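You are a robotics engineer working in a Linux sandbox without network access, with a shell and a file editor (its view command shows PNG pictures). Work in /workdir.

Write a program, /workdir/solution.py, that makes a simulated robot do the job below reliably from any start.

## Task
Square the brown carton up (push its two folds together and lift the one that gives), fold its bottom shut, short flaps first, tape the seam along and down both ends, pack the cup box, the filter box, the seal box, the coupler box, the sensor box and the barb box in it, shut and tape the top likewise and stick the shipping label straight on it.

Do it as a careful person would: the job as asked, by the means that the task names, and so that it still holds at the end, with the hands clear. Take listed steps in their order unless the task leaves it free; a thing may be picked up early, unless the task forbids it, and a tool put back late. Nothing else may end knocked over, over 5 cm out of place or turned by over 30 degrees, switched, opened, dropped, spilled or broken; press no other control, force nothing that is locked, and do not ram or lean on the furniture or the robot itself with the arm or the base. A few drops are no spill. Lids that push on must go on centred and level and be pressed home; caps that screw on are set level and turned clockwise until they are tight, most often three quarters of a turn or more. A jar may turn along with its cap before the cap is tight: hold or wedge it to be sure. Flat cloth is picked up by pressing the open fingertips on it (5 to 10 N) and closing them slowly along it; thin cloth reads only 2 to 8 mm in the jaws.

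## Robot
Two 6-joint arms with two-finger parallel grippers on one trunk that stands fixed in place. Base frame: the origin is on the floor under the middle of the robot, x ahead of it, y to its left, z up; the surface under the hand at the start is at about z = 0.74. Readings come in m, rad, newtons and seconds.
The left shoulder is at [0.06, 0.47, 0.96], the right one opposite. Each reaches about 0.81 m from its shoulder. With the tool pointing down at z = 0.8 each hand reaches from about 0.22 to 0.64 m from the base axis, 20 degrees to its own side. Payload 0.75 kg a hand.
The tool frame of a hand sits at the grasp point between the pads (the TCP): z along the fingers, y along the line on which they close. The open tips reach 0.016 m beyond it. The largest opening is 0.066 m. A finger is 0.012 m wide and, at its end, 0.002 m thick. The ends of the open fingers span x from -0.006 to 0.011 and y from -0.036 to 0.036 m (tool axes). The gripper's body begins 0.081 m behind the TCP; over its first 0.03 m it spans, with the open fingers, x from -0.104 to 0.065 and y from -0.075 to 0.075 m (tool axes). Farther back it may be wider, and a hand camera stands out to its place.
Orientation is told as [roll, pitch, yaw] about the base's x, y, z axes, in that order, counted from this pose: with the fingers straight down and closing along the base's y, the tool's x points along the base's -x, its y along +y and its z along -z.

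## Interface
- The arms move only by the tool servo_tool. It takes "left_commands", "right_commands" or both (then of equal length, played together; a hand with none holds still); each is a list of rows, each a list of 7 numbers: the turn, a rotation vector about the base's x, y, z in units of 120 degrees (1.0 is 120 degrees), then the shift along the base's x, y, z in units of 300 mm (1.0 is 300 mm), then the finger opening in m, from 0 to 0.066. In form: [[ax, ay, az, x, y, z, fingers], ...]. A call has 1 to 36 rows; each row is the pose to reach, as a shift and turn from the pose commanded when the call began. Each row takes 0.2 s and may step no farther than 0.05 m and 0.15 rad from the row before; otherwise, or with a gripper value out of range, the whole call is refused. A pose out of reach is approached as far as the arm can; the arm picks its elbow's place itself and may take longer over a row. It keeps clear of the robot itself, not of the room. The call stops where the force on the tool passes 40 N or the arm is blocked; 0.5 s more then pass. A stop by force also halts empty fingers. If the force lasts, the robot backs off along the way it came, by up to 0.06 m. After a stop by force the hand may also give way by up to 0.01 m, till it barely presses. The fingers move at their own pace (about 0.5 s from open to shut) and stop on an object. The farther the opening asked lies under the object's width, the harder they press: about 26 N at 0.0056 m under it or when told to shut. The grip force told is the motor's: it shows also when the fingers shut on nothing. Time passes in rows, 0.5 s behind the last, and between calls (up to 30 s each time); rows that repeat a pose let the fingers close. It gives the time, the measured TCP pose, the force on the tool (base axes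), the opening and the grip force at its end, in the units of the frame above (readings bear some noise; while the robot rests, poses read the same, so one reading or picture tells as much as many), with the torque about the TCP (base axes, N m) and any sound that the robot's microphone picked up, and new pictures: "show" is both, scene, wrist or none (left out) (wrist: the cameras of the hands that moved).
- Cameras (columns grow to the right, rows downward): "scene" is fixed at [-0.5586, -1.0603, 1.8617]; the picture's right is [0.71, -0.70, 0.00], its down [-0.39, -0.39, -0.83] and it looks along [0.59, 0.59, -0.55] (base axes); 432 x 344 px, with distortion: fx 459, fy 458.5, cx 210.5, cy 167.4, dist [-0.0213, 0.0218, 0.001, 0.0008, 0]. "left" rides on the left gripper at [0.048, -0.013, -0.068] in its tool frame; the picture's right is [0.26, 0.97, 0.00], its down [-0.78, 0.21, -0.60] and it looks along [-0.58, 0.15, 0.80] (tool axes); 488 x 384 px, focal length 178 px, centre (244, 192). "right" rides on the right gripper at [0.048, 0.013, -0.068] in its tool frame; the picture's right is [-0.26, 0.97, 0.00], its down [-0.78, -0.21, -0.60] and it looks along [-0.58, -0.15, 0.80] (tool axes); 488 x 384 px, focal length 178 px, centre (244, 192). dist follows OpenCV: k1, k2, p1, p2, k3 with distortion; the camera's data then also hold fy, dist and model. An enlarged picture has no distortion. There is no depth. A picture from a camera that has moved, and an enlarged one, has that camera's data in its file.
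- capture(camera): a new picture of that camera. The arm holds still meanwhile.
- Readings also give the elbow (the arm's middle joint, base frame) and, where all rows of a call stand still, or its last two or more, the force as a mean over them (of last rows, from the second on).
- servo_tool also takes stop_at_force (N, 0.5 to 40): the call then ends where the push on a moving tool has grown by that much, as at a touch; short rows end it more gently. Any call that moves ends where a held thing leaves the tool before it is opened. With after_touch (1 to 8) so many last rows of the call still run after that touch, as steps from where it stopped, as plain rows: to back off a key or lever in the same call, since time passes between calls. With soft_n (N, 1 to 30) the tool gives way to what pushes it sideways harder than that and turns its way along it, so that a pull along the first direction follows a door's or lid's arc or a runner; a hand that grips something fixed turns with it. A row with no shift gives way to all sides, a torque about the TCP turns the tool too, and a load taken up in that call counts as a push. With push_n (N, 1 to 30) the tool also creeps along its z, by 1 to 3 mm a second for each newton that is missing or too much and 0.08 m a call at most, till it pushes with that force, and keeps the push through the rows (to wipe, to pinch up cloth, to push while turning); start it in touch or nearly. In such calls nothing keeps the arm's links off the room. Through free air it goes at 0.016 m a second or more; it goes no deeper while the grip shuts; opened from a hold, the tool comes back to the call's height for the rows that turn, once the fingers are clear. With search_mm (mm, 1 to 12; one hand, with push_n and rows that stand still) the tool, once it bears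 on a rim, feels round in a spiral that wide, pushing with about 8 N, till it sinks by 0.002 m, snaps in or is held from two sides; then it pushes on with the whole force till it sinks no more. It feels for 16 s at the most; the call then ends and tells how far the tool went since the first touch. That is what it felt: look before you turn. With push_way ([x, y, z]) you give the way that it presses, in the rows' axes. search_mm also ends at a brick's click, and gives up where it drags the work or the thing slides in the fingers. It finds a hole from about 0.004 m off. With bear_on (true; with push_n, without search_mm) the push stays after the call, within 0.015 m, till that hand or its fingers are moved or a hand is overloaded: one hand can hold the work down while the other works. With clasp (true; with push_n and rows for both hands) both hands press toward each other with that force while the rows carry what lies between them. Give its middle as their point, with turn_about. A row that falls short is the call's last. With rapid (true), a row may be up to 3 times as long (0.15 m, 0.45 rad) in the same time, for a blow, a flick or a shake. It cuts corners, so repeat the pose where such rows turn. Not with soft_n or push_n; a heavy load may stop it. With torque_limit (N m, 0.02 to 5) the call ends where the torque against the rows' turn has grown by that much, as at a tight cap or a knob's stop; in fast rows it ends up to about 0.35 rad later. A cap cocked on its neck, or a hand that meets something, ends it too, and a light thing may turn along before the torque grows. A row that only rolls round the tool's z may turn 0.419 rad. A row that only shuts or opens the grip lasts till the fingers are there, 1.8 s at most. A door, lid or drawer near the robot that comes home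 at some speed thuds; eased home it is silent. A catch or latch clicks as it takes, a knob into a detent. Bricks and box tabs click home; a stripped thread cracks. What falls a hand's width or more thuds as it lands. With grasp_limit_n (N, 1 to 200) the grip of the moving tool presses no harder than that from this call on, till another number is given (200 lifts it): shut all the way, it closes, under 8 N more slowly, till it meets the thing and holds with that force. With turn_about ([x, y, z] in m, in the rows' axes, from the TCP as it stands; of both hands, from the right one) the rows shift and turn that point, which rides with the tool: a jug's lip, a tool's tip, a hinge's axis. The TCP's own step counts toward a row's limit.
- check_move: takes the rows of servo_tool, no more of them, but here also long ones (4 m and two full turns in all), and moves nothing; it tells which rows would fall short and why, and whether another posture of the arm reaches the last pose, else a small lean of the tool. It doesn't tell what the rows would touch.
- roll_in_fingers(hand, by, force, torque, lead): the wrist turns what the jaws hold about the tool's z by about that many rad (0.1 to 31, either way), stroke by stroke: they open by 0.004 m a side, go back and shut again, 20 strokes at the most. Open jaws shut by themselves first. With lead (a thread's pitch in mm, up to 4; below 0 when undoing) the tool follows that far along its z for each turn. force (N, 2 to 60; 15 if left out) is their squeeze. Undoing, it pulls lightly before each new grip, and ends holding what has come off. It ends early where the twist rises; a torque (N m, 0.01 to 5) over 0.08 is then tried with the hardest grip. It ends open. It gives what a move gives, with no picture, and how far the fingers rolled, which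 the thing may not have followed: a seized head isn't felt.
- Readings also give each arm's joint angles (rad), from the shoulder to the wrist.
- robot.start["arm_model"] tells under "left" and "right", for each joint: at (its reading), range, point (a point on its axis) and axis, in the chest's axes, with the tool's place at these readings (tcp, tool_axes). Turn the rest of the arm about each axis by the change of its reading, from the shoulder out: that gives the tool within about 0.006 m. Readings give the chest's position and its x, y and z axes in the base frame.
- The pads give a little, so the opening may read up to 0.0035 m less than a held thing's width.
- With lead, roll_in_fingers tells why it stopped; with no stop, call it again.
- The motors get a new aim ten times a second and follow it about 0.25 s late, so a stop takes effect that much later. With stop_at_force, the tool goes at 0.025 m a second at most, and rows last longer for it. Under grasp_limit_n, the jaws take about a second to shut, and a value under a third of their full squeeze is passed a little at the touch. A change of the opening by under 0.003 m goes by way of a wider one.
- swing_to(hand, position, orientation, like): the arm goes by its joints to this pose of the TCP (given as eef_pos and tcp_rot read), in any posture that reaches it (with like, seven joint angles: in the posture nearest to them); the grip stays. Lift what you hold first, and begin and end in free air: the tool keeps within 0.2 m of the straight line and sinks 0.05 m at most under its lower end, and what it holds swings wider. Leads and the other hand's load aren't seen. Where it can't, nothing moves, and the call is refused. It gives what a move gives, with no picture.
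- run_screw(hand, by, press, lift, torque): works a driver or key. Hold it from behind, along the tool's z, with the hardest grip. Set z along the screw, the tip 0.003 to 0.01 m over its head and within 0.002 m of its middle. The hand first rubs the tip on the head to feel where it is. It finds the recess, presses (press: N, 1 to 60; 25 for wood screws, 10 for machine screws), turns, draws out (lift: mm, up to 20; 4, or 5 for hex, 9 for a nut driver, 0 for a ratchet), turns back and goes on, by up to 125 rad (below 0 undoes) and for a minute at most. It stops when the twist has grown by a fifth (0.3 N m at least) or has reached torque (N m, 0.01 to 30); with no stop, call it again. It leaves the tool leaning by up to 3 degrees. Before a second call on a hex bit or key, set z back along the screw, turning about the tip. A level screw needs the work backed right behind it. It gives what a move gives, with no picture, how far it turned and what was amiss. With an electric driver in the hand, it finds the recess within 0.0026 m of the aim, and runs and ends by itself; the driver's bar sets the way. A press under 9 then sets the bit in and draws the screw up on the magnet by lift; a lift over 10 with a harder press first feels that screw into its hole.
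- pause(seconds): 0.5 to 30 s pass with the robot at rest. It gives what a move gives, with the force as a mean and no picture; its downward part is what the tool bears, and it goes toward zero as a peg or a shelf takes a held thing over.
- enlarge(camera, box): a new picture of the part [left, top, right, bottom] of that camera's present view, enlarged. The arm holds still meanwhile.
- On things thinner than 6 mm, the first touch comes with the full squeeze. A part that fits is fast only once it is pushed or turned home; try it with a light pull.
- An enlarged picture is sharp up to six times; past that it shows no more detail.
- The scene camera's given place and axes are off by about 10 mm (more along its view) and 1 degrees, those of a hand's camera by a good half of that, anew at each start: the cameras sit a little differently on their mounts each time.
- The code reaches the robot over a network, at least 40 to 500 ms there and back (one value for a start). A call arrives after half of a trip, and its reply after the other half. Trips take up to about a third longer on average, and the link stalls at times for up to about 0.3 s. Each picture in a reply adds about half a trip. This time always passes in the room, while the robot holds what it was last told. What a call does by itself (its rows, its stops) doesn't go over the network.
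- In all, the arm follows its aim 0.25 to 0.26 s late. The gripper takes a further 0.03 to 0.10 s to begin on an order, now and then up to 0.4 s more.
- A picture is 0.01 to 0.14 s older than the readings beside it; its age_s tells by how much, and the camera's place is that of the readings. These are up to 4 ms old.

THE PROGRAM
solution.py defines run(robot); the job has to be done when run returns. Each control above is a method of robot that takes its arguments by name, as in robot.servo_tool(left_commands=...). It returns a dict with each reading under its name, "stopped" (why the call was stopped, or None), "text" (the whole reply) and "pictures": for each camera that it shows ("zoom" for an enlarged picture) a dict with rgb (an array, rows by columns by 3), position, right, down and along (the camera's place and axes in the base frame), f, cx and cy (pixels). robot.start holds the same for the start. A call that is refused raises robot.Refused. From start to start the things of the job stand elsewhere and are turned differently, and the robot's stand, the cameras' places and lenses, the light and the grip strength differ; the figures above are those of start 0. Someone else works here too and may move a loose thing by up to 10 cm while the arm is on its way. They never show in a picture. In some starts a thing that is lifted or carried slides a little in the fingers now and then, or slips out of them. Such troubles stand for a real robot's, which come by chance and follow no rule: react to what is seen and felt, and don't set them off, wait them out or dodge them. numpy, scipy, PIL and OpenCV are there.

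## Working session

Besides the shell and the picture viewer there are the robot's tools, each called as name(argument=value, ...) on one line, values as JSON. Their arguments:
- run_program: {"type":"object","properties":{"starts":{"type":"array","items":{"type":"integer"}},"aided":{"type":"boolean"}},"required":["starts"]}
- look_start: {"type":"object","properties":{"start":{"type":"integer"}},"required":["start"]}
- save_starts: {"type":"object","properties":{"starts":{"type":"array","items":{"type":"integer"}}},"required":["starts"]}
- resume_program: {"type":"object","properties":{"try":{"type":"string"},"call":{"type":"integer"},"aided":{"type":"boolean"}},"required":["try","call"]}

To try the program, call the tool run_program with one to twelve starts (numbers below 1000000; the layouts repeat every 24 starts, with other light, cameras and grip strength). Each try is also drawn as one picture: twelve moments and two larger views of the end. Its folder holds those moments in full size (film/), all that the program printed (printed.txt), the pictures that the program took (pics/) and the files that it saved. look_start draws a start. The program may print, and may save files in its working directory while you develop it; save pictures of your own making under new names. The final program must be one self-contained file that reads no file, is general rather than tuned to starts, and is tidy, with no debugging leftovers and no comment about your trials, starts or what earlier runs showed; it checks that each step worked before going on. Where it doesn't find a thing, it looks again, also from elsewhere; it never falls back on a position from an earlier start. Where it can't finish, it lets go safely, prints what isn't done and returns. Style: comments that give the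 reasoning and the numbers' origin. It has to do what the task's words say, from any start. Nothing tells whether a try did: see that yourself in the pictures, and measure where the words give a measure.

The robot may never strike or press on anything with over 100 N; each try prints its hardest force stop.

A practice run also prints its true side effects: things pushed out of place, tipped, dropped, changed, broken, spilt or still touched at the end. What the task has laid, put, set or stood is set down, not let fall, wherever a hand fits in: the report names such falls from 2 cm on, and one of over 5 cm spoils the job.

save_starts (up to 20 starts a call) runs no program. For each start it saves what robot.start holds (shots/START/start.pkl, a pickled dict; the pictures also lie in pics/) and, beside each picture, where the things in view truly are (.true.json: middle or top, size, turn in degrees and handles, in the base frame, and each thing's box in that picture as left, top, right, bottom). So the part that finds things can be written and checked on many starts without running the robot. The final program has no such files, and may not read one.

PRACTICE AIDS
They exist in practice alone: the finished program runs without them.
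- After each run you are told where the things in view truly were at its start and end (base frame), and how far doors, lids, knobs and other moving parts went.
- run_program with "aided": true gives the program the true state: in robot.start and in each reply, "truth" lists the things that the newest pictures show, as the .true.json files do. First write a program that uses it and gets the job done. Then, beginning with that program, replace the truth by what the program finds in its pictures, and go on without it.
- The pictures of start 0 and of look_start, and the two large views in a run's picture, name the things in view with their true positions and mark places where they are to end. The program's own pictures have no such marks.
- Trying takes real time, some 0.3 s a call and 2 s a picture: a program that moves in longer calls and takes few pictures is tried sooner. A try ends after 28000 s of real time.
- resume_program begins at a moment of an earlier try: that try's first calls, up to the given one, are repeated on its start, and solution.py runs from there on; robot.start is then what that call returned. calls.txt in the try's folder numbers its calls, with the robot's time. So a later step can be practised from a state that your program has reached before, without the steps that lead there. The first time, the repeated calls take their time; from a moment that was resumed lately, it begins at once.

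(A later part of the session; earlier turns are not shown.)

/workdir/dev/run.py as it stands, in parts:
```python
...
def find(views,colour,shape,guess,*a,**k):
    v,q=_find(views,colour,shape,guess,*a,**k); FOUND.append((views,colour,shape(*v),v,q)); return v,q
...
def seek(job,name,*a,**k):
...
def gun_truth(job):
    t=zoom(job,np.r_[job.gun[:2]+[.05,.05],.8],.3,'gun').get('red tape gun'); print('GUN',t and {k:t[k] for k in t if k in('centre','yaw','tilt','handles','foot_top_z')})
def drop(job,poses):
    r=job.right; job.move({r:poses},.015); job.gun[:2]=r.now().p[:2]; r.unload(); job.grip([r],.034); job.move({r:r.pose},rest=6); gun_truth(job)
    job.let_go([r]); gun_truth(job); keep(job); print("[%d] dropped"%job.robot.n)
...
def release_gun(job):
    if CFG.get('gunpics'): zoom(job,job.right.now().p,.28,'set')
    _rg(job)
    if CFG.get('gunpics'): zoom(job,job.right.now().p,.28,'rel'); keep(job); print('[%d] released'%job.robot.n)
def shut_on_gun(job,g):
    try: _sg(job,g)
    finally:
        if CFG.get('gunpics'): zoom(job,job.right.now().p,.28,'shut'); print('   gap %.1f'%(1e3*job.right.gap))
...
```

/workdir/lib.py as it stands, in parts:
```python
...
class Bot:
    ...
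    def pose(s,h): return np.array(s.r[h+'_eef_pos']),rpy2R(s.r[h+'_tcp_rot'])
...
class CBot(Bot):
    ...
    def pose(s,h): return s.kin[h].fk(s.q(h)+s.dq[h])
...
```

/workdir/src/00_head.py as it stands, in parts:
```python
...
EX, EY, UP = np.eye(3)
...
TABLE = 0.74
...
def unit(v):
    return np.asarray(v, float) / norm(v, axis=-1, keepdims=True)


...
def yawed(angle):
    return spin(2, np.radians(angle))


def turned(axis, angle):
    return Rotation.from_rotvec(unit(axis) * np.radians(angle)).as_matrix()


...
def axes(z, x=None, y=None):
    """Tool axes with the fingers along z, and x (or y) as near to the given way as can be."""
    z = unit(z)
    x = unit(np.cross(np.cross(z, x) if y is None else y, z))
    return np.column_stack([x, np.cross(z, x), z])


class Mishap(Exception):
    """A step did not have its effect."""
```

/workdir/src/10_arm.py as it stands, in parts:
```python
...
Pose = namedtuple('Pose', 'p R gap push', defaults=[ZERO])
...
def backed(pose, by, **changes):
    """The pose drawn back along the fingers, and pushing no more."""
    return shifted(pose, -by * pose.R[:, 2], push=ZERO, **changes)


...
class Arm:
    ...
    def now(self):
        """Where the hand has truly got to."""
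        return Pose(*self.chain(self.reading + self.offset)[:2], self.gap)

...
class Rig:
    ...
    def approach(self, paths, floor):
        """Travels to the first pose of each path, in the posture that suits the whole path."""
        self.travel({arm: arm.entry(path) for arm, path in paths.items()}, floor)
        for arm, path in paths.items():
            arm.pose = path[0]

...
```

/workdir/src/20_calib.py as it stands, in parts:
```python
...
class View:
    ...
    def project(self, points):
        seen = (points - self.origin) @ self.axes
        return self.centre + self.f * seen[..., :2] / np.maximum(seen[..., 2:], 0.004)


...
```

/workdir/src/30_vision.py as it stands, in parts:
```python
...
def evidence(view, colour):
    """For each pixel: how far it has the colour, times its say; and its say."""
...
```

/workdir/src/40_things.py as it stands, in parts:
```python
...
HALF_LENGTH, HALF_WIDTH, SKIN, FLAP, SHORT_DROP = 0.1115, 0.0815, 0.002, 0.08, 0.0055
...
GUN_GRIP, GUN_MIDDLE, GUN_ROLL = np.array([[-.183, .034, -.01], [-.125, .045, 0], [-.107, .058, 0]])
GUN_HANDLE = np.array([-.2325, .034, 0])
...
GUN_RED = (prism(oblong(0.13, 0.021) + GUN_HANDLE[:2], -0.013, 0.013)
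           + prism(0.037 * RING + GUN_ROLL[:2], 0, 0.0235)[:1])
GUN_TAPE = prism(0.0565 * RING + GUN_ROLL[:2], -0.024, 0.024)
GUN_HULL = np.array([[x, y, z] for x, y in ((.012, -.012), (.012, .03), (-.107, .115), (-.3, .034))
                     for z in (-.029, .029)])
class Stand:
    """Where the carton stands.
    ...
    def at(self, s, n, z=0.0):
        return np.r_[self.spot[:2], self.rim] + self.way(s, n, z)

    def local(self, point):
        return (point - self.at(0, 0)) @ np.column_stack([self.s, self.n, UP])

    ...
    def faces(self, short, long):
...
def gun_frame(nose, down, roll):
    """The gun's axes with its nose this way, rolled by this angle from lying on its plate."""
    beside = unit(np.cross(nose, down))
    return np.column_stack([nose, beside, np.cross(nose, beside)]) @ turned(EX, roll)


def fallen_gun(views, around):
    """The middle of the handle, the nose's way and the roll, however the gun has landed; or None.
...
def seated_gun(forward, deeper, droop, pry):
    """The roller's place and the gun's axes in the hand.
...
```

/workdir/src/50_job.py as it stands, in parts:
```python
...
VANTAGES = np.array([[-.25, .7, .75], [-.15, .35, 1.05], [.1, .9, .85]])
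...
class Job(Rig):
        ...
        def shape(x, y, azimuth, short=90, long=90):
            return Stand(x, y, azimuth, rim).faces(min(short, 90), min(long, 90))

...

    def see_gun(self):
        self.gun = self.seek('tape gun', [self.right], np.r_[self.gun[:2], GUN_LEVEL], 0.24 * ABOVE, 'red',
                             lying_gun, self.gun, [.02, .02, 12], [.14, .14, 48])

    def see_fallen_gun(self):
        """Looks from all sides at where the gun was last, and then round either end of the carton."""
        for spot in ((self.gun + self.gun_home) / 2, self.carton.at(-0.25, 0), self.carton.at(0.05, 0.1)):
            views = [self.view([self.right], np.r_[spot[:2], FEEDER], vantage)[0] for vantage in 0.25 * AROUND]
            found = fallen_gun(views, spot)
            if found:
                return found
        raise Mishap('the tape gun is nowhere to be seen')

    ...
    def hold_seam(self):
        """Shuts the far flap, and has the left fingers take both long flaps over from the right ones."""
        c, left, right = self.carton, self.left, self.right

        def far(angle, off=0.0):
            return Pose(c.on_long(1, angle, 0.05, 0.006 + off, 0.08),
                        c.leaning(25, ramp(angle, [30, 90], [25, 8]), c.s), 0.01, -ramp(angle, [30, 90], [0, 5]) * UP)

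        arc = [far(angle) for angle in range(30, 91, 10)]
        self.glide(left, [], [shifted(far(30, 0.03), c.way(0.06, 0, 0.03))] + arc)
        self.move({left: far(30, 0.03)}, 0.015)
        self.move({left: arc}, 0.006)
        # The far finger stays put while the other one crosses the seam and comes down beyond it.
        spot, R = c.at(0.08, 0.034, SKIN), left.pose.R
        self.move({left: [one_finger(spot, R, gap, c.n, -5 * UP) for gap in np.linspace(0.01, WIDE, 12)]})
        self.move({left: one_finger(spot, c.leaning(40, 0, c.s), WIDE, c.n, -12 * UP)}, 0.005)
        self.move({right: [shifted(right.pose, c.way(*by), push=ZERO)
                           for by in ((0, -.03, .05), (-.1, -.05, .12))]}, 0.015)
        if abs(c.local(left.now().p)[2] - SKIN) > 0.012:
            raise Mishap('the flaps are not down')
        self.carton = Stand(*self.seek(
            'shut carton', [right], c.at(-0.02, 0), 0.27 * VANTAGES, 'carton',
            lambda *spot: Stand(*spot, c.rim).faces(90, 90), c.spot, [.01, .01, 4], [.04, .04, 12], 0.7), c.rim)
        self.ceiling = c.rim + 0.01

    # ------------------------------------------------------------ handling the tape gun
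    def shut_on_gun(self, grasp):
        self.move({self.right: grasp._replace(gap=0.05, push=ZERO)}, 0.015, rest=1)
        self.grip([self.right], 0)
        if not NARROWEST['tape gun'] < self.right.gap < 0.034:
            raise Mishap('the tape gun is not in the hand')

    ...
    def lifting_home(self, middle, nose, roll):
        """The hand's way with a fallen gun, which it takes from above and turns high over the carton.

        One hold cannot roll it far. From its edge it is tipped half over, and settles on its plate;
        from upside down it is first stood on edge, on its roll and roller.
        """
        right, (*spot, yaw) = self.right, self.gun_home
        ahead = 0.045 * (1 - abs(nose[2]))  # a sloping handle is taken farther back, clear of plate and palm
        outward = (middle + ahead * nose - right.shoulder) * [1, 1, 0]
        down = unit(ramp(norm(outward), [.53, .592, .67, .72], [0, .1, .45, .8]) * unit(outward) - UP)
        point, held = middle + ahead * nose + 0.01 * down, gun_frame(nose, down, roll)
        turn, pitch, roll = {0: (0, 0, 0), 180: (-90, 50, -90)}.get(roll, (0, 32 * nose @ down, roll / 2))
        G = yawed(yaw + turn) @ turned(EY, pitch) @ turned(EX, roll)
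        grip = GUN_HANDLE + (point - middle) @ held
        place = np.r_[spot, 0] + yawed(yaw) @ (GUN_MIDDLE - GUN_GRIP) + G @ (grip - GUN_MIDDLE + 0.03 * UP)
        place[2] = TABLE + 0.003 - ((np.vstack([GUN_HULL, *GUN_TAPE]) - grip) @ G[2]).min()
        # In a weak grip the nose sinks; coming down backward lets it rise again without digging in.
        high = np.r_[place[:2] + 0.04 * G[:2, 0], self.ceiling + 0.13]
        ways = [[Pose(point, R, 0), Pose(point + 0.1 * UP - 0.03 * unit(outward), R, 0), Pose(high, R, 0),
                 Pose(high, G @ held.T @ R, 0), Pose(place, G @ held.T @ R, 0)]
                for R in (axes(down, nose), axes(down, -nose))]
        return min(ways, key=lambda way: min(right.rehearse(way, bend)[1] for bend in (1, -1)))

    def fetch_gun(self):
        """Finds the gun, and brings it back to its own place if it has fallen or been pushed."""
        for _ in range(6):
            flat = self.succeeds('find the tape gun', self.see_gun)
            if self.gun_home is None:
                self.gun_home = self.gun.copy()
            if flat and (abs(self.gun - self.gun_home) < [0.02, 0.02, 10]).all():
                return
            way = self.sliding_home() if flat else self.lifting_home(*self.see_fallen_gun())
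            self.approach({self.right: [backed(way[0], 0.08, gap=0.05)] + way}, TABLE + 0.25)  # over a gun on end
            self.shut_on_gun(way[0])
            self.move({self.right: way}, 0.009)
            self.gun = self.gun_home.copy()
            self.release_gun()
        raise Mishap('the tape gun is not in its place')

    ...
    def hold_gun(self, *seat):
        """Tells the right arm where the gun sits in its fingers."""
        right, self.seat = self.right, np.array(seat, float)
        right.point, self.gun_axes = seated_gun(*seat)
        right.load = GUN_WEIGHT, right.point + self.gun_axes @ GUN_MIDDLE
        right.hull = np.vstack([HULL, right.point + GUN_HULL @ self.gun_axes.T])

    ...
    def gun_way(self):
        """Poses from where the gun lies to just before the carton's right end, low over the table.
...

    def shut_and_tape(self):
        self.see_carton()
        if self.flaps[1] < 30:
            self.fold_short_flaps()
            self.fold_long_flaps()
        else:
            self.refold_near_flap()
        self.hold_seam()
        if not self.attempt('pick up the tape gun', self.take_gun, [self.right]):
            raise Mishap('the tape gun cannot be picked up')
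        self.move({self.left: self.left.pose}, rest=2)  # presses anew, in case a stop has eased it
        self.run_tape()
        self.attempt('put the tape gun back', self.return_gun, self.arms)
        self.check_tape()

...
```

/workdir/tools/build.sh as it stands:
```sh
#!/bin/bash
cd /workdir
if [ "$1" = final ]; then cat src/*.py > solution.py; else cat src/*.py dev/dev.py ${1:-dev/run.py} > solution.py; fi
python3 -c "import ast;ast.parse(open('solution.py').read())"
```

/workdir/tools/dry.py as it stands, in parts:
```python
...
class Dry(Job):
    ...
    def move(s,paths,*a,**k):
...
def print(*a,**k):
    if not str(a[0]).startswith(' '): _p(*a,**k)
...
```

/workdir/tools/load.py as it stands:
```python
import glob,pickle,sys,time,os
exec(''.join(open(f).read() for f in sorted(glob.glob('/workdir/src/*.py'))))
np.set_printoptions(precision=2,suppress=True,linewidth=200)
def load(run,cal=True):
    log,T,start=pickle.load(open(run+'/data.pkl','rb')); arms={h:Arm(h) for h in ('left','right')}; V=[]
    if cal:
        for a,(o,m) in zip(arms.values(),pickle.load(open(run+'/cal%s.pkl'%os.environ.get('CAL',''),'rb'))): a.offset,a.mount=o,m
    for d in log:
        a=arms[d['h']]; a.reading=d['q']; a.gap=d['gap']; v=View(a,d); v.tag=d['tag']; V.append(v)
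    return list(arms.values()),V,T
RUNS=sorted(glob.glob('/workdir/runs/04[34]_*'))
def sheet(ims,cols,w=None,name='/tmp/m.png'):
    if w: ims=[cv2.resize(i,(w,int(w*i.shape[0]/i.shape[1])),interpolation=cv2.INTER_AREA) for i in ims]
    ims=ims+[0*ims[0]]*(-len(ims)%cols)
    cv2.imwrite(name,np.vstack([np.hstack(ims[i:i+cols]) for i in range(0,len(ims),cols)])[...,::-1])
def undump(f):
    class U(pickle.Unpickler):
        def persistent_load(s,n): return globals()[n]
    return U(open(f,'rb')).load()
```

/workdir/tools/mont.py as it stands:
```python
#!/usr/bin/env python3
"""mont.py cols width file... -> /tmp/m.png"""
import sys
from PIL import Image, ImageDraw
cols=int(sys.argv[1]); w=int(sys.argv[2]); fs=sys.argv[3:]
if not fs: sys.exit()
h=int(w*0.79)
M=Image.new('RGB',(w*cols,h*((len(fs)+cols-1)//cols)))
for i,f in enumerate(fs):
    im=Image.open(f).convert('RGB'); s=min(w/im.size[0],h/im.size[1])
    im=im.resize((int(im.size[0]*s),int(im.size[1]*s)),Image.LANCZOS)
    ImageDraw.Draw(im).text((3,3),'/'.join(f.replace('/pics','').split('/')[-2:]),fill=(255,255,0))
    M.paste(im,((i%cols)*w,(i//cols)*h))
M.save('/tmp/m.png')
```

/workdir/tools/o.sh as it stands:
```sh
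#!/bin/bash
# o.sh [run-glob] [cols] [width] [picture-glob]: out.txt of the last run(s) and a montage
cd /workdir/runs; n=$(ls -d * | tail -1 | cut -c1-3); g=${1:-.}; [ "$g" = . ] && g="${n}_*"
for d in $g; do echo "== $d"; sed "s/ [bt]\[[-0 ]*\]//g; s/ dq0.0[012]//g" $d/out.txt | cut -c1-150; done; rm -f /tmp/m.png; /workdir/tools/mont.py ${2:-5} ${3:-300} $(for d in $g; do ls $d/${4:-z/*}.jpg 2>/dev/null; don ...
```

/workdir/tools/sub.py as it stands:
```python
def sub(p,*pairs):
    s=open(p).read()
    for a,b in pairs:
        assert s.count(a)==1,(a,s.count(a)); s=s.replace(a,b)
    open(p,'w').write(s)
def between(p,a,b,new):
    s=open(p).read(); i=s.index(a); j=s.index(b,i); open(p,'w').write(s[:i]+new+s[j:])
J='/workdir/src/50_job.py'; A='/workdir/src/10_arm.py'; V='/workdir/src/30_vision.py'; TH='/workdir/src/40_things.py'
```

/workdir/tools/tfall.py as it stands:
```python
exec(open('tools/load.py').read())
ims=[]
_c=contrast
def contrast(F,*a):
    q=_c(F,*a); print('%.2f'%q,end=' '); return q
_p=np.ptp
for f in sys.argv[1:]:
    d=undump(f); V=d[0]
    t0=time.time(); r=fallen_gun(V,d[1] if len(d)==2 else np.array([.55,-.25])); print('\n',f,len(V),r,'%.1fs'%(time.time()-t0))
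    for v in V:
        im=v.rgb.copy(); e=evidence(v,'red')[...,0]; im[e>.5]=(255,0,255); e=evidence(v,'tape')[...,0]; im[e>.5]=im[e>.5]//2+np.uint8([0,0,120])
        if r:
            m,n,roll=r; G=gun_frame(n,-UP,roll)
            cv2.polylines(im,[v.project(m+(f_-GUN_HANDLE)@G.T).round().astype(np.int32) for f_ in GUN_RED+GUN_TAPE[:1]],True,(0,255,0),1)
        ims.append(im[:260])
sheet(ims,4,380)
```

View /tmp/m.png

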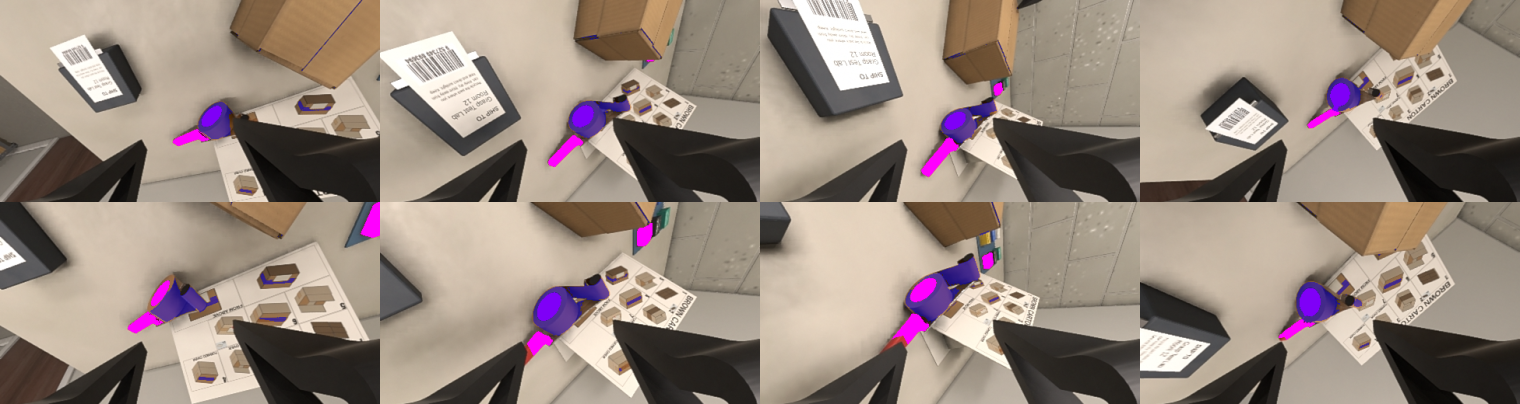

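```bash
cd /workdir; cat > /tmp/e.py <<'E'
exec(open('tools/sub.py').read())
between(TH,"def fallen_gun(","def seated_gun(",'''def fallen_gun(views, around):
    """The middle of the handle, the nose's way and the roll, however the gun has landed; or None.

    The handle is fitted to each lump of space that is red in all views but one, in which it may be
    hidden. The outline of the roll of tape then tells which end is which, and which side is up.
    """
    def posed(faces, x, y, z, yaw, pitch, roll=0):
        G = yawed(yaw) @ turned(EY, pitch) @ turned(EX, roll)
        return [(face - GUN_HANDLE) @ G.T + [x, y, z] for face in faces]

    steps = np.arange(-0.3, 0.3, 0.006)
    cells = np.stack(np.meshgrid(around[0] + steps, around[1] + steps, TABLE + steps[steps > 0]), -1)
    rows = cells.reshape(len(steps), -1, 3)
    red, say = sum(cv2.remap(evidence(view, 'red'), np.float32(view.project(rows)), None, cv2.INTER_LINEAR)
                   for view in views).reshape(-1, 2).T
    lumps, _ = ndimage.label(((red > 2.5) & (red > say - 1.2)).reshape(cells.shape[:3]))
    maps, best, found = [evidence(view, 'tape') for view in views], 0.9, None
    for lump in np.flatnonzero(np.bincount(lumps.ravel()) > 60)[1:]:
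        (*middle, yaw, pitch), quality = find(
            views, 'red', lambda *values: posed(GUN_RED[:-1], *values), [*cells[lumps == lump].mean(0), 0, 0],
            [.015, .015, .015, 20, 20], [0, 0, 0, 80, 60])
        for way, roll in itertools.product(((yaw, pitch), (yaw + 180, -pitch)), (0, 90, -90, 180)):
            both = quality + contrast(posed(GUN_TAPE, *middle, *way, roll), views, maps)
            if both > best:
                best, found = both, (np.array(middle), yawed(way[0]) @ turned(EY, way[1])[:, 0], roll)
    return found


''')
E
python3 /tmp/e.py; sed -i "s/q=_c(F,\*a); print('%.2f'%q,end=' '); return q/q=_c(F,*a); len(F)>9 and print('%.2f'%q,end=' '); return q\n_f=find\ndef find(*a):\n    v,q=_f(*a); print('[%.2f]'%q,end=' '); return v,q/" tools/tfall.py; python3 tools/tfall.py runs/088*/fallen[12].pkl runs/087*/fallen1.pkl runs/08[2-5]*/fallen.pkl
```

```text
[0.82] -0.01 -0.01 -0.01 -0.01 0.51 0.08 0.73 0.19 [0.56] 0.04 0.14 -0.01 0.11 0.09 -0.00 0.03 0.07 
 runs/088_start34/fallen1.pkl 4 (array([ 0.69, -0.29,  0.77]), array([-0.49,  0.75,  0.44]), -90) 1.2s
[0.74] -0.02 -0.02 -0.01 -0.01 0.30 0.17 0.54 0.22 [0.50] -0.01 0.06 -0.06 -0.04 0.13 0.04 0.02 0.07 
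 runs/088_start34/fallen2.pkl 4 (array([ 0.69, -0.29,  0.77]), array([-0.48,  0.76,  0.43]), -90) 1.2s
[0.63] -0.00 -0.01 -0.00 -0.00 0.33 0.26 0.57 0.27 
 runs/087_start34/fallen1.pkl 4 (array([ 0.69, -0.3 ,  0.77]), array([-0.5 ,  0.79,  0.35]), -90) 0.8s
[0.78] -0.01 -0.01 -0.01 -0.01 0.44 0.09 0.71 0.23 [0.58] 0.08 0.18 -0.00 0.17 0.13 0.02 0.03 0.12 
 runs/082_start34/fallen.pkl 3 (array([ 0.69, -0.3 ,  0.77]), array([-0.46,  0.75,  0.47]), -90) 0.9s

 runs/083_start34/fallen.pkl 3 None 0.2s
[0.52] 0.03 -0.04 0.19 0.07 0.05 0.04 -0.02 0.07 [0.88] 0.71 0.52 0.19 0.03 -0.01 -0.01 -0.01 -0.01 
 runs/084_start34/fallen.pkl 3 (array([ 0.37, -0.22,  0.77]), array([ 0.93, -0.36, -0.04]), 0) 0.9s
[0.78] -0.01 -0.00 -0.01 -0.01 0.46 0.13 0.63 0.16 [0.56] 0.05 0.14 -0.11 -0.10 0.00 -0.04 0.09 0.03 
 runs/085_start19/fallen.pkl 3 (array([ 0.66, -0.19,  0.9 ]), array([-0.53,  0.46, -0.71]), -90) 0.9s
```

View /tmp/m.png

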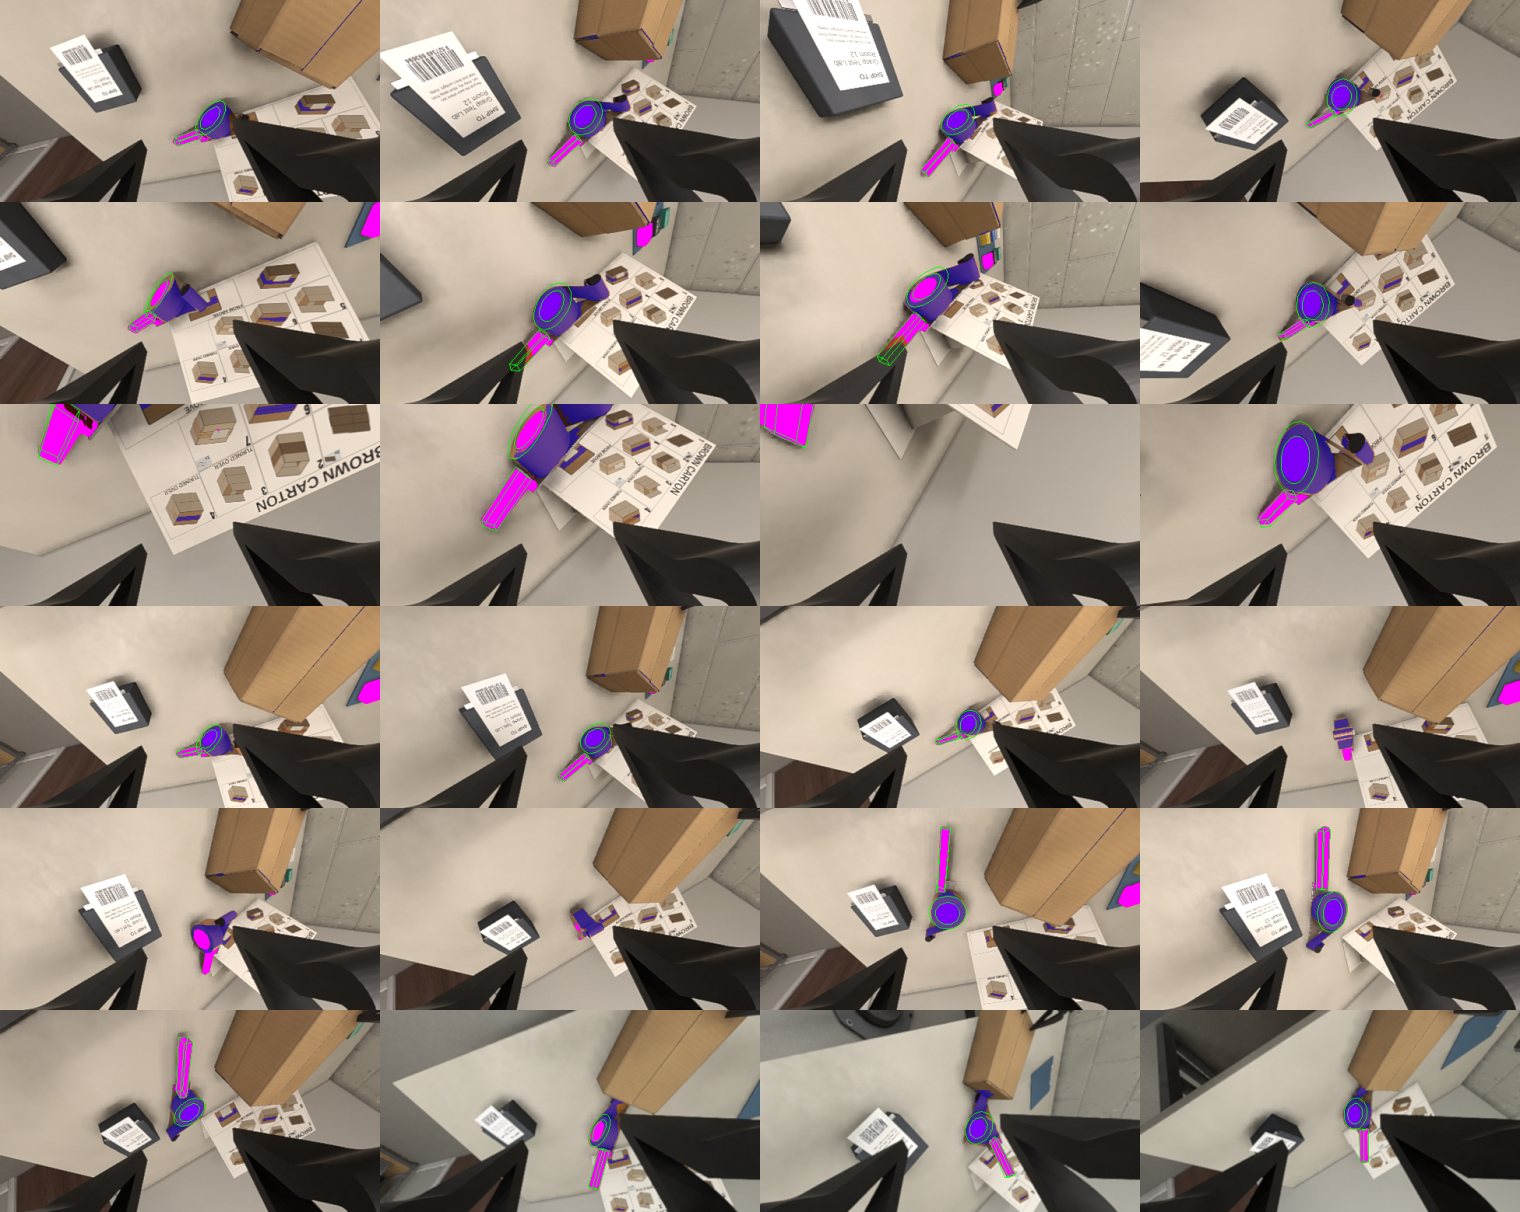

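```bash
cd /workdir; cat > /tmp/e.py <<'E'
exec(open('tools/sub.py').read())
sub(J,('''        """Looks from all sides at where the gun was last, and then round either end of the carton."""
        for spot in ((self.gun + self.gun_home) / 2, self.carton.at(-0.25, 0), self.carton.at(0.05, 0.1)):
''','''        """Looks near where the gun was last, right of the carton and, if the left hand is away, behind it."""
        spots = [(self.gun + self.gun_home) / 2, self.carton.at(-0.3, -0.05), self.carton.at(0.05, 0.1)]
        for spot in spots[:2] if self.left.pose.push.any() else spots:
'''),
('''    def shut_and_tape(self):
''','''    def shut_and_tape(self):
        if self.gun_home is not None:  # it was not put back, and may have fallen into the way
            self.fetch_gun()
'''))
E
python3 /tmp/e.py; tools/build.sh
```

```text
(no output)
```

resume_program(try="087_start34", call=184)

```text
start 34: the program ran to its end; ended at 467 s after 18 calls; force stops 0; side effects: carton back bottom is still touched; carton front bottom is still touched; tape gun is still touched; picture: runs/089_start34/film.png
truly, at the start (base frame, m): brown carton middle [0.379, 0.09, 0.742], turned -90.0 degrees; cup box middle [0.592, 0.485, 0.765], turned -171.0 degrees; brown carton inside top [0.336, 0.09, 0.823], turned -90.0 degrees; filter box middle [0.497, 0.474, 0.765], turned -178.0 degrees; seal box middle [0.601, 0.405, 0.765], turned -176.0 degrees; coupler box middle [0.505, 0.395, 0.765], turned -169.0 degrees; sensor box middle [0.609, 0.326, 0.765], turned -170.0 degrees; barb box middle [0.514, 0.315, 0.765], turned -177.0 degrees; shipping label middle [0.422, -0.43, 0.815], turned -90.0 degrees; brown carton front bottom flap middle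 [0.29, 0.09, 0.742], turned to 0.0 degrees (shut 90.0, open 0.0); brown carton back bottom flap middle [0.29, -0.07, 0.751], turned to 0.0 degrees (shut 90.0, open 0.0); brown carton left bottom flap middle [0.294, 0.12, 0.748], turned to 0.0 degrees (shut 90.0, open 0.0); brown carton back wall middle [0.378, -0.07, 0.751], turned to 178.0 degrees (shut 90.0, open 0.0); brown carton left wall middle [0.378, 0.12, 0.748], turned to 2.0 degrees (shut 90.0, open 0.0); brown carton front top flap middle [0.467, 0.09, 0.742], turned to 0.0 degrees (shut 90.0, open 0.0); brown carton left top flap middle [0.463, 0.12, 0.748], turned to 0.0 degrees (shut 90.0, open 0.0)
truly, at the end (base frame, m): brown carton middle [0.346, -0.064, 0.869], turned -33.0 degrees; cup box middle [0.592, 0.485, 0.765], turned -171.0 degrees; brown carton inside top [0.391, 0.005, 0.911], turned -33.0 degrees; filter box middle [0.497, 0.474, 0.765], turned -178.0 degrees; seal box middle [0.601, 0.405, 0.765], turned -176.0 degrees; coupler box middle [0.505, 0.395, 0.765], turned -169.0 degrees; sensor box middle [0.609, 0.326, 0.765], turned -170.0 degrees; barb box middle [0.514, 0.315, 0.765], turned -177.0 degrees; shipping label middle [0.422, -0.43, 0.815], turned -90.0 degrees; brown carton left bottom flap middle [0.332, 0.042, 0.913], turned to 90.0 degrees (shut 90.0, open 0.0); brown carton left wall middle [0.299, 0.065, 0.869], turned to 88.6 degrees (shut 90.0, open 0.0); red tape gun middle [0.655, -0.216, 0.789], turned 119.0 degrees; brown carton back bottom flap middle [0.417, 0.037, 0.917], turned to 90.3 degrees (shut 90.0, open 0.0); brown carton front bottom flap middle [0.368, -0.03, 0.917], turned to 90.3 degrees (shut 90.0, open 0.0); brown carton back wall middle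 [0.439, 0.071, 0.869], turned to 91.4 degrees (shut 90.0, open 0.0); brown carton left top flap middle [0.299, 0.065, 0.784], turned to 0.0 degrees (shut 90.0, open 0.0)
truly, parts that move: brown carton front bottom flap turns from 90 (shut) to 0 (open) degrees: 0 at the start, 0 to 90.3 on the way, 90.3 at the end; brown carton back bottom flap turns from 90 (shut) to 0 (open) degrees: 0 at the start, 0 to 90.3 on the way, 90.3 at the end; brown carton left bottom flap turns from 90 (shut) to 0 (open) degrees: 0 at the start, 0 to 90 on the way, 90 at the end; brown carton back wall turns from 90 (shut) to 0 (open) degrees: 178 at the start, 91.4 to 178 on the way, 91.4 at the end; brown carton left wall turns from 90 (shut) to 0 (open) degrees: 2 at the start, 2 to 88.6 on the way, 88.6 at the end; brown carton front top flap turns from 90 (shut) to 0 (open) degrees: 0 at the start, 0 to 0 on the way, 0 at the end; brown carton left top flap turns from 90 (shut) to 0 (open) degrees: 0 at the start, 0 to 0 on the way, 0 at the end; brown carton right bottom flap turns from 90 (shut) to 0 (open) degrees: 90 at the start, 90 to 90 on the way, 90 at the end
```

```bash
cd /workdir; tools/o.sh . 5 300
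```

```text
== 089_start34
resumed 184 dt -0.3 dq 0.000
   see tape gun: 536 -182 [-29.] q0.05 0.29 0.07 0.40 0.04 0.17 err -103 -33 11°
Trying to find the tape gun: the tape gun is not to be seen as it should be.
   fallen ('691 -295 771', array([-0.49,  0.75,  0.45]), -90)
   gap 39.2
MISHAP the tape gun is not in the hand
real 89s
```

View /tmp/m.png

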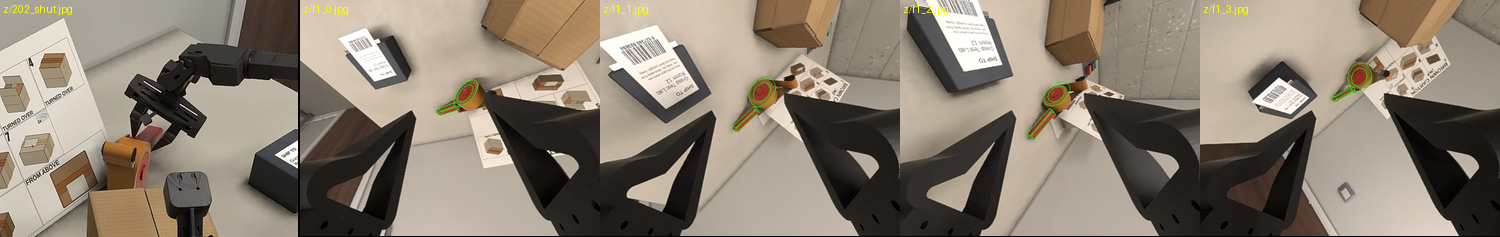

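```bash
cd /workdir; ls runs/089_start34/film | tail -5; python3 -c "
import cv2,numpy as np
a=cv2.imread('runs/089_start34/z/202_shut.jpg'); print(a.shape); h,w=a.shape[:2]
b=cv2.imread('runs/085_start19/z/435_gun.jpg'); print(b.shape)
c=cv2.imread('runs/083_start34/z/184_gun.jpg')
f=lambda a:cv2.resize(a[int(a.shape[0]*.15):int(a.shape[0]*.85),int(a.shape[1]*.3):int(a.shape[1]*.8)],(450,504),interpolation=cv2.INTER_CUBIC)
cv2.imwrite('/tmp/m.png',np.hstack([f(a),f(b),f(c)]))"
```

```text
07_443s.png
08_443s.png
09_467s.png
10_467s.png
11_467s.png
(343, 432, 3)
(343, 432, 3)
```

View /tmp/m.png

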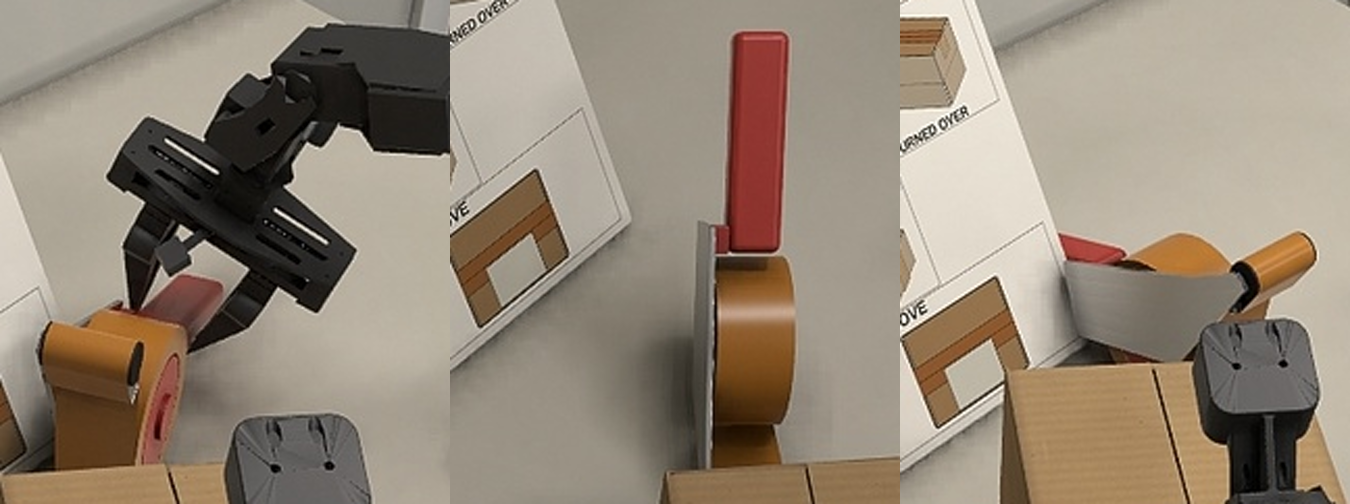

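```bash
cd /workdir; cat > /tmp/e.py <<'E'
exec(open('tools/sub.py').read())
sub(J,("self.right.gap < 0.034:","self.right.gap < 0.042:  # the handle is 39 mm from corner to corner"))
between(J,"        point, held = middle + ahead","        return min(ways",'''        point = middle + ahead * nose + 0.01 * down
        slew, pitch, rolled = {0: (0, 0, 0), 180: (-90, 50, -90)}.get(roll, (0, 32 * nose @ down, roll / 2))
        G = yawed(yaw + slew) @ turned(EY, pitch) @ turned(EX, rolled)
        turn, lying = G @ gun_frame(nose, down, roll).T, gun_frame(nose, -UP, roll)
        body = (middle - point + (np.vstack([GUN_MIDDLE, GUN_HULL, *GUN_TAPE]) - GUN_HANDLE) @ lying.T) @ turn.T
        place = np.r_[spot, 0] + yawed(yaw) @ (GUN_MIDDLE - GUN_GRIP) + 0.03 * G[:, 2] - body[0]
        place[2] = TABLE + 0.003 - body[:, 2].min()
        # In a weak grip the nose sinks; coming down backward lets it rise again without digging in.
        high = np.r_[place[:2] + 0.04 * G[:2, 0], self.ceiling + 0.13]
        ways = [[Pose(point, R, 0), Pose(point + 0.1 * UP - 0.03 * unit(outward), R, 0), Pose(high, R, 0),
                 Pose(high, turn @ R, 0), Pose(place, turn @ R, 0)] for R in (axes(down, nose), axes(down, -nose))]
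''')
E
python3 /tmp/e.py; tools/build.sh
```

```text
(no output)
```

resume_program(try="087_start34", call=184)

```text
start 34: the program ran to its end; ended at 536 s after 43 calls; force stops 0; side effects: carton back bottom is still touched; carton front bottom is still touched; picture: runs/090_start34/film.png
truly, at the start (base frame, m): brown carton middle [0.379, 0.09, 0.742], turned -90.0 degrees; cup box middle [0.592, 0.485, 0.765], turned -171.0 degrees; brown carton inside top [0.336, 0.09, 0.823], turned -90.0 degrees; filter box middle [0.497, 0.474, 0.765], turned -178.0 degrees; seal box middle [0.601, 0.405, 0.765], turned -176.0 degrees; coupler box middle [0.505, 0.395, 0.765], turned -169.0 degrees; sensor box middle [0.609, 0.326, 0.765], turned -170.0 degrees; barb box middle [0.514, 0.315, 0.765], turned -177.0 degrees; shipping label middle [0.422, -0.43, 0.815], turned -90.0 degrees; brown carton front bottom flap middle [0.29, 0.09, 0.742], turned to 0.0 degrees (shut 90.0, open 0.0); brown carton back bottom flap middle [0.29, -0.07, 0.751], turned to 0.0 degrees (shut 90.0, open 0.0); brown carton left bottom flap middle [0.294, 0.12, 0.748], turned to 0.0 degrees (shut 90.0, open 0.0); brown carton back wall middle [0.378, -0.07, 0.751], turned to 178.0 degrees (shut 90.0, open 0.0); brown carton left wall middle [0.378, 0.12, 0.748], turned to 2.0 degrees (shut 90.0, open 0.0); brown carton front top flap middle [0.467, 0.09, 0.742], turned to 0.0 degrees (shut 90.0, open 0.0); brown carton left top flap middle [0.463, 0.12, 0.748], turned to 0.0 degrees (shut 90.0, open 0.0)
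truly, at the end (base frame, m): brown carton middle [0.349, -0.062, 0.869], turned -31.0 degrees; cup box middle [0.592, 0.485, 0.765], turned -171.0 degrees; brown carton inside top [0.391, 0.008, 0.911], turned -31.0 degrees; filter box middle [0.497, 0.474, 0.765], turned -178.0 degrees; seal box middle [0.601, 0.405, 0.765], turned -176.0 degrees; coupler box middle [0.505, 0.395, 0.765], turned -169.0 degrees; sensor box middle [0.609, 0.326, 0.765], turned -170.0 degrees; barb box middle [0.514, 0.315, 0.765], turned -177.0 degrees; shipping label middle [0.422, -0.43, 0.815], turned -90.0 degrees; brown carton left bottom flap middle [0.332, 0.041, 0.913], turned to 90.0 degrees (shut 90.0, open 0.0); brown carton left wall middle [0.298, 0.064, 0.869], turned to 87.6 degrees (shut 90.0, open 0.0); brown carton front bottom flap middle [0.37, -0.028, 0.917], turned to 90.3 degrees (shut 90.0, open 0.0); brown carton back bottom flap middle [0.418, 0.039, 0.917], turned to 90.3 degrees (shut 90.0, open 0.0); brown carton back wall middle [0.439, 0.074, 0.869], turned to 92.4 degrees (shut 90.0, open 0.0); brown carton left top flap middle [0.298, 0.064, 0.784], turned to 0.0 degrees (shut 90.0, open 0.0); brown carton right bottom flap middle [0.455, -0.03, 0.913], turned to 90.0 degrees (shut 90.0, open 0.0)
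truly, parts that move: brown carton front bottom flap turns from 90 (shut) to 0 (open) degrees: 0 at the start, 0 to 90.3 on the way, 90.3 at the end; brown carton back bottom flap turns from 90 (shut) to 0 (open) degrees: 0 at the start, 0 to 90.3 on the way, 90.3 at the end; brown carton left bottom flap turns from 90 (shut) to 0 (open) degrees: 0 at the start, 0 to 90 on the way, 90 at the end; brown carton back wall turns from 90 (shut) to 0 (open) degrees: 178 at the start, 91.4 to 178 on the way, 92.4 at the end; brown carton left wall turns from 90 (shut) to 0 (open) degrees: 2 at the start, 2 to 88.6 on the way, 87.6 at the end; brown carton front top flap turns from 90 (shut) to 0 (open) degrees: 0 at the start, 0 to 0 on the way, 0 at the end; brown carton left top flap turns from 90 (shut) to 0 (open) degrees: 0 at the start, 0 to 0 on the way, 0 at the end; brown carton right bottom flap turns from 90 (shut) to 0 (open) degrees: 90 at the start, 90 to 90 on the way, 90 at the end
```

```bash
cd /workdir; tools/o.sh . 4 340 'z/[0-9]*'
```

```text
== 090_start34
resumed 184 dt -0.3 dq 0.000
   see tape gun: 536 -178 [-32.] q0.05 0.29 0.07 0.41 0.04 0.17 err -103 -30 8°
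Trying to find the tape gun: the tape gun is not to be seen as it should be.
   fallen ('690 -296 772', array([-0.52,  0.73,  0.45]), -90)
   gap 39.2
    [205] fetch_gun:562 r 6 0 14 dq0.04 g44
    [207] release_gun:520 r 6 -0 12 dq0.03 g50
[209] released
   see tape gun: 339 -270 [58.] q0.90 err -300 -122 8°
   gap 21.8
[222] released
   see tape gun: 368 -304 [6.] q0.87 err -271 -155 -44°
GUN None
real 133s
```

View /tmp/m.png

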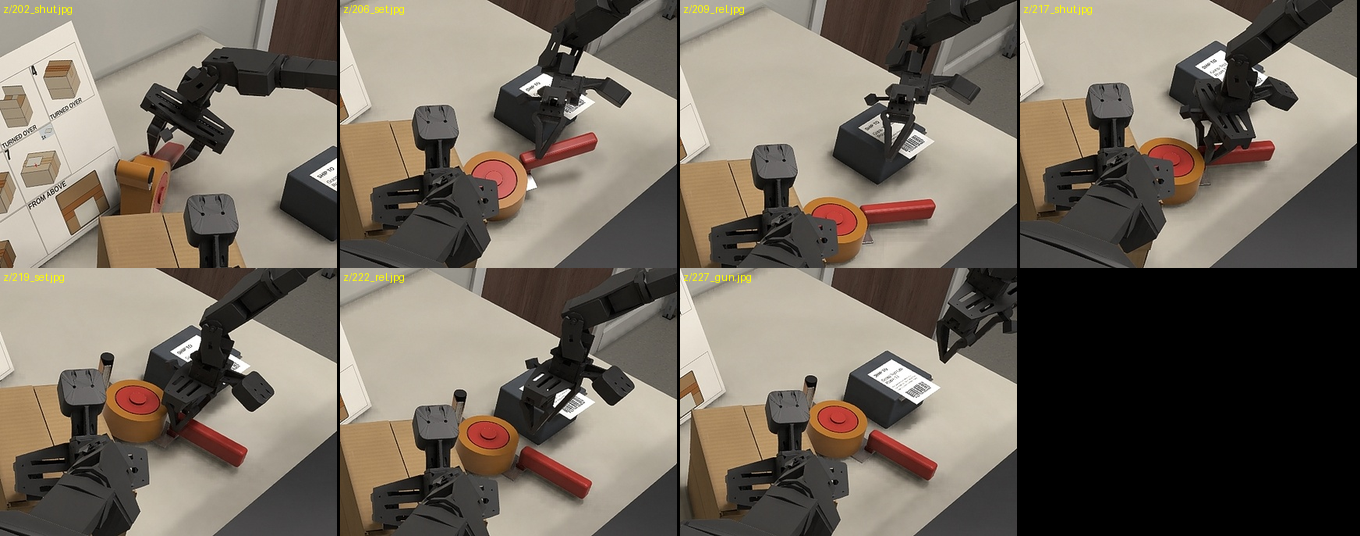

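```bash
cd /workdir; cat > /tmp/e.py <<'E'
exec(open('tools/sub.py').read())
sub(J,("(0, 32 * nose @ down, roll / 2))","(roll / 4, 32 * nose @ down, roll / 2))"),
('''        if abs(c.local(left.now().p)[2] - SKIN) > 0.012:
            raise Mishap('the flaps are not down')
        self.carton = Stand(*self.seek(
            'shut carton', [right], c.at(-0.02, 0), 0.27 * VANTAGES, 'carton',
            lambda *spot: Stand(*spot, c.rim).faces(90, 90), c.spot, [.01, .01, 4], [.04, .04, 12], 0.7), c.rim)
        self.ceiling = c.rim + 0.01
''','''        self.see_held_carton()
        self.ceiling = c.rim + 0.01
'''),
('''    def see_gun(self):''','''    def see_held_carton(self):
        c = self.carton
        if abs(c.local(self.left.now().p)[2] - SKIN) > 0.012:
            raise Mishap('the flaps are not down')
        self.carton = Stand(*self.seek(
            'shut carton', [self.right], c.at(-0.02, 0), 0.27 * VANTAGES, 'carton',
            lambda *spot: Stand(*spot, c.rim).faces(90, 90), c.spot, [.01, .01, 4], [.04, .04, 12], 0.7), c.rim)

    def see_gun(self):'''),
('''        """Finds the gun, and brings it back to its own place if it has fallen or been pushed."""
        for _ in range(6):''','''        """Finds the gun, and brings it back to its own place if need be. Tells whether it had to."""
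        for moves in range(6):'''),
('''[0.02, 0.02, 10]).all():
                return
''','''[0.02, 0.02, 10]).all():
                return moves > 0
'''),
('''        self.fetch_gun()
        self.hold_gun(0, 0, 0, 0)
''','''        if self.fetch_gun():
            self.see_held_carton()
        self.hold_gun(0, 0, 0, 0)
'''))
E
python3 /tmp/e.py; cat >> dev/run.py <<'E'
def flip(job):
    m,n,r=job.see_fallen_gun(); way=job.lifting_home(m,n,-r); job.approach({job.right:[backed(way[0],.08,gap=.05)]+way},TABLE+.25); job.shut_on_gun(way[0]); job.move({job.right:way},.009); job.gun=job.gun_home.copy(); job.release_gun()
E
cat > dev/cfg.py <<'E'
plan='drop(job,job.gun_way()[::-1][:1]); flip(job); job.fetch_gun(); gun_truth(job)'; gunpics=1; loud=1
E
tools/build.sh
```

```text
(no output)
```

resume_program(try="074_start19", call=425)

```text
start 19: the program ran to its end; ended at 1077 s after 49 calls; force stops 1, the hardest at 43 N; side effects: carton back top is still touched; carton front top is still touched; tape gun is still touched; picture: runs/091_start19/film.png
truly, at the start (base frame, m): brown carton middle [0.509, 0.18, 0.742], turned -90.0 degrees; cup box middle [0.673, 0.538, 0.765], turned -171.0 degrees; brown carton inside top [0.467, 0.18, 0.823], turned -90.0 degrees; filter box middle [0.577, 0.527, 0.765], turned -178.0 degrees; seal box middle [0.681, 0.458, 0.765], turned -176.0 degrees; coupler box middle [0.586, 0.448, 0.765], turned -169.0 degrees; sensor box middle [0.69, 0.379, 0.765], turned -170.0 degrees; barb box middle [0.595, 0.368, 0.765], turned -177.0 degrees; shipping label middle [0.47, -0.457, 0.815], turned -72.0 degrees; brown carton back bottom flap middle [0.421, 0.02, 0.751], turned to 0.0 degrees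 (shut 90.0, open 0.0); brown carton back wall middle [0.51, 0.02, 0.751], turned to 178.0 degrees (shut 90.0, open 0.0); brown carton front bottom flap middle [0.421, 0.18, 0.742], turned to 0.0 degrees (shut 90.0, open 0.0); brown carton left bottom flap middle [0.424, 0.21, 0.748], turned to 0.0 degrees (shut 90.0, open 0.0); parts board middle [0.633, 0.461, 0.744], turned -174.0 degrees; brown carton back top flap middle [0.599, 0.02, 0.751], turned to 0.0 degrees (shut 90.0, open 0.0); brown carton left wall middle [0.509, 0.21, 0.748], turned to 2.0 degrees (shut 90.0, open 0.0)
truly, at the end (base frame, m): brown carton middle [0.456, 0.047, 0.79], turned -38.0 degrees; filter box middle [0.432, -0.076, 0.765], turned 144.0 degrees; shipping label middle [0.47, -0.457, 0.815], turned -72.0 degrees; brown carton left top flap middle [0.352, 0.026, 0.834], turned to 89.7 degrees (shut 90.0, open 0.0); brown carton left wall middle [0.319, 0.051, 0.79], turned to 88.7 degrees (shut 90.0, open 0.0); red tape gun middle [0.526, -0.31, 0.768], turned 32.0 degrees; brown carton front top flap middle [0.431, 0.015, 0.839], turned to 88.8 degrees (shut 90.0, open 0.0); brown carton back top flap middle [0.383, -0.052, 0.839], turned to 88.9 degrees (shut 90.0, open 0.0); label feeder middle [0.494, -0.449, 0.777], turned -72.0 degrees; brown carton back wall middle [0.358, -0.084, 0.79], turned to 91.3 degrees (shut 90.0, open 0.0); brown carton right top flap middle [0.463, -0.063, 0.834], turned to 89.7 degrees (shut 90.0, open 0.0); brown carton right wall middle [0.495, -0.087, 0.79], turned to 88.7 degrees (shut 90.0, open 0.0)
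truly, parts that move: brown carton back bottom flap turns from 90 (shut) to 0 (open) degrees: 0 at the start, 0 to 0 on the way, 0 at the end; brown carton back wall turns from 90 (shut) to 0 (open) degrees: 178 at the start, 91.3 to 178 on the way, 91.3 at the end; brown carton front bottom flap turns from 90 (shut) to 0 (open) degrees: 0 at the start, 0 to 0 on the way, 0 at the end; brown carton left bottom flap turns from 90 (shut) to 0 (open) degrees: 0 at the start, 0 to 0 on the way, 0 at the end; brown carton back top flap turns from 90 (shut) to 0 (open) degrees: 0 at the start, 0 to 90.3 on the way, 88.9 at the end; brown carton left wall turns from 90 (shut) to 0 (open) degrees: 2 at the start, 2 to 88.7 on the way, 88.7 at the end; brown carton left top flap turns from 90 (shut) to 0 (open) degrees: 90 at the start, 89.7 to 90 on the way, 89.7 at the end; brown carton front top flap turns from 90 (shut) to 0 (open) degrees: 90.3 at the start, 88.8 to 90.3 on the way, 88.8 at the end
```

```bash
cd /workdir; tools/o.sh . 5 300 'z/[0-9]*'
```

```text
== 091_start19
resumed 425 dt -0.2 dq 0.002
GUN None
GUN None
[435] dropped
   fallen ('660 -197 899', array([-0.53,  0.44, -0.72]), -90)
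   gap 38.4
[454] released
   see tape gun: 477 -319 [31.] q0.41 0.41 0.40 0.40 0.38 0.38 err -164 -129 -17°
Trying to find the tape gun: the tape gun is not to be seen as it should be.
   fallen ('436 -346 757', array([0.84, 0.53, 0.06]), 180)
  [473] stopped in row 7 (right hand): the force on the tool passed its limit at 43 N (the readings are from after the stop); the commanded pose is no
   gap 49.8
MISHAP stopped in row 7 (right hand): the force on the tool passed its limit at 43 N (the readings are from after the stop); the commanded pose is now
real 148s
```

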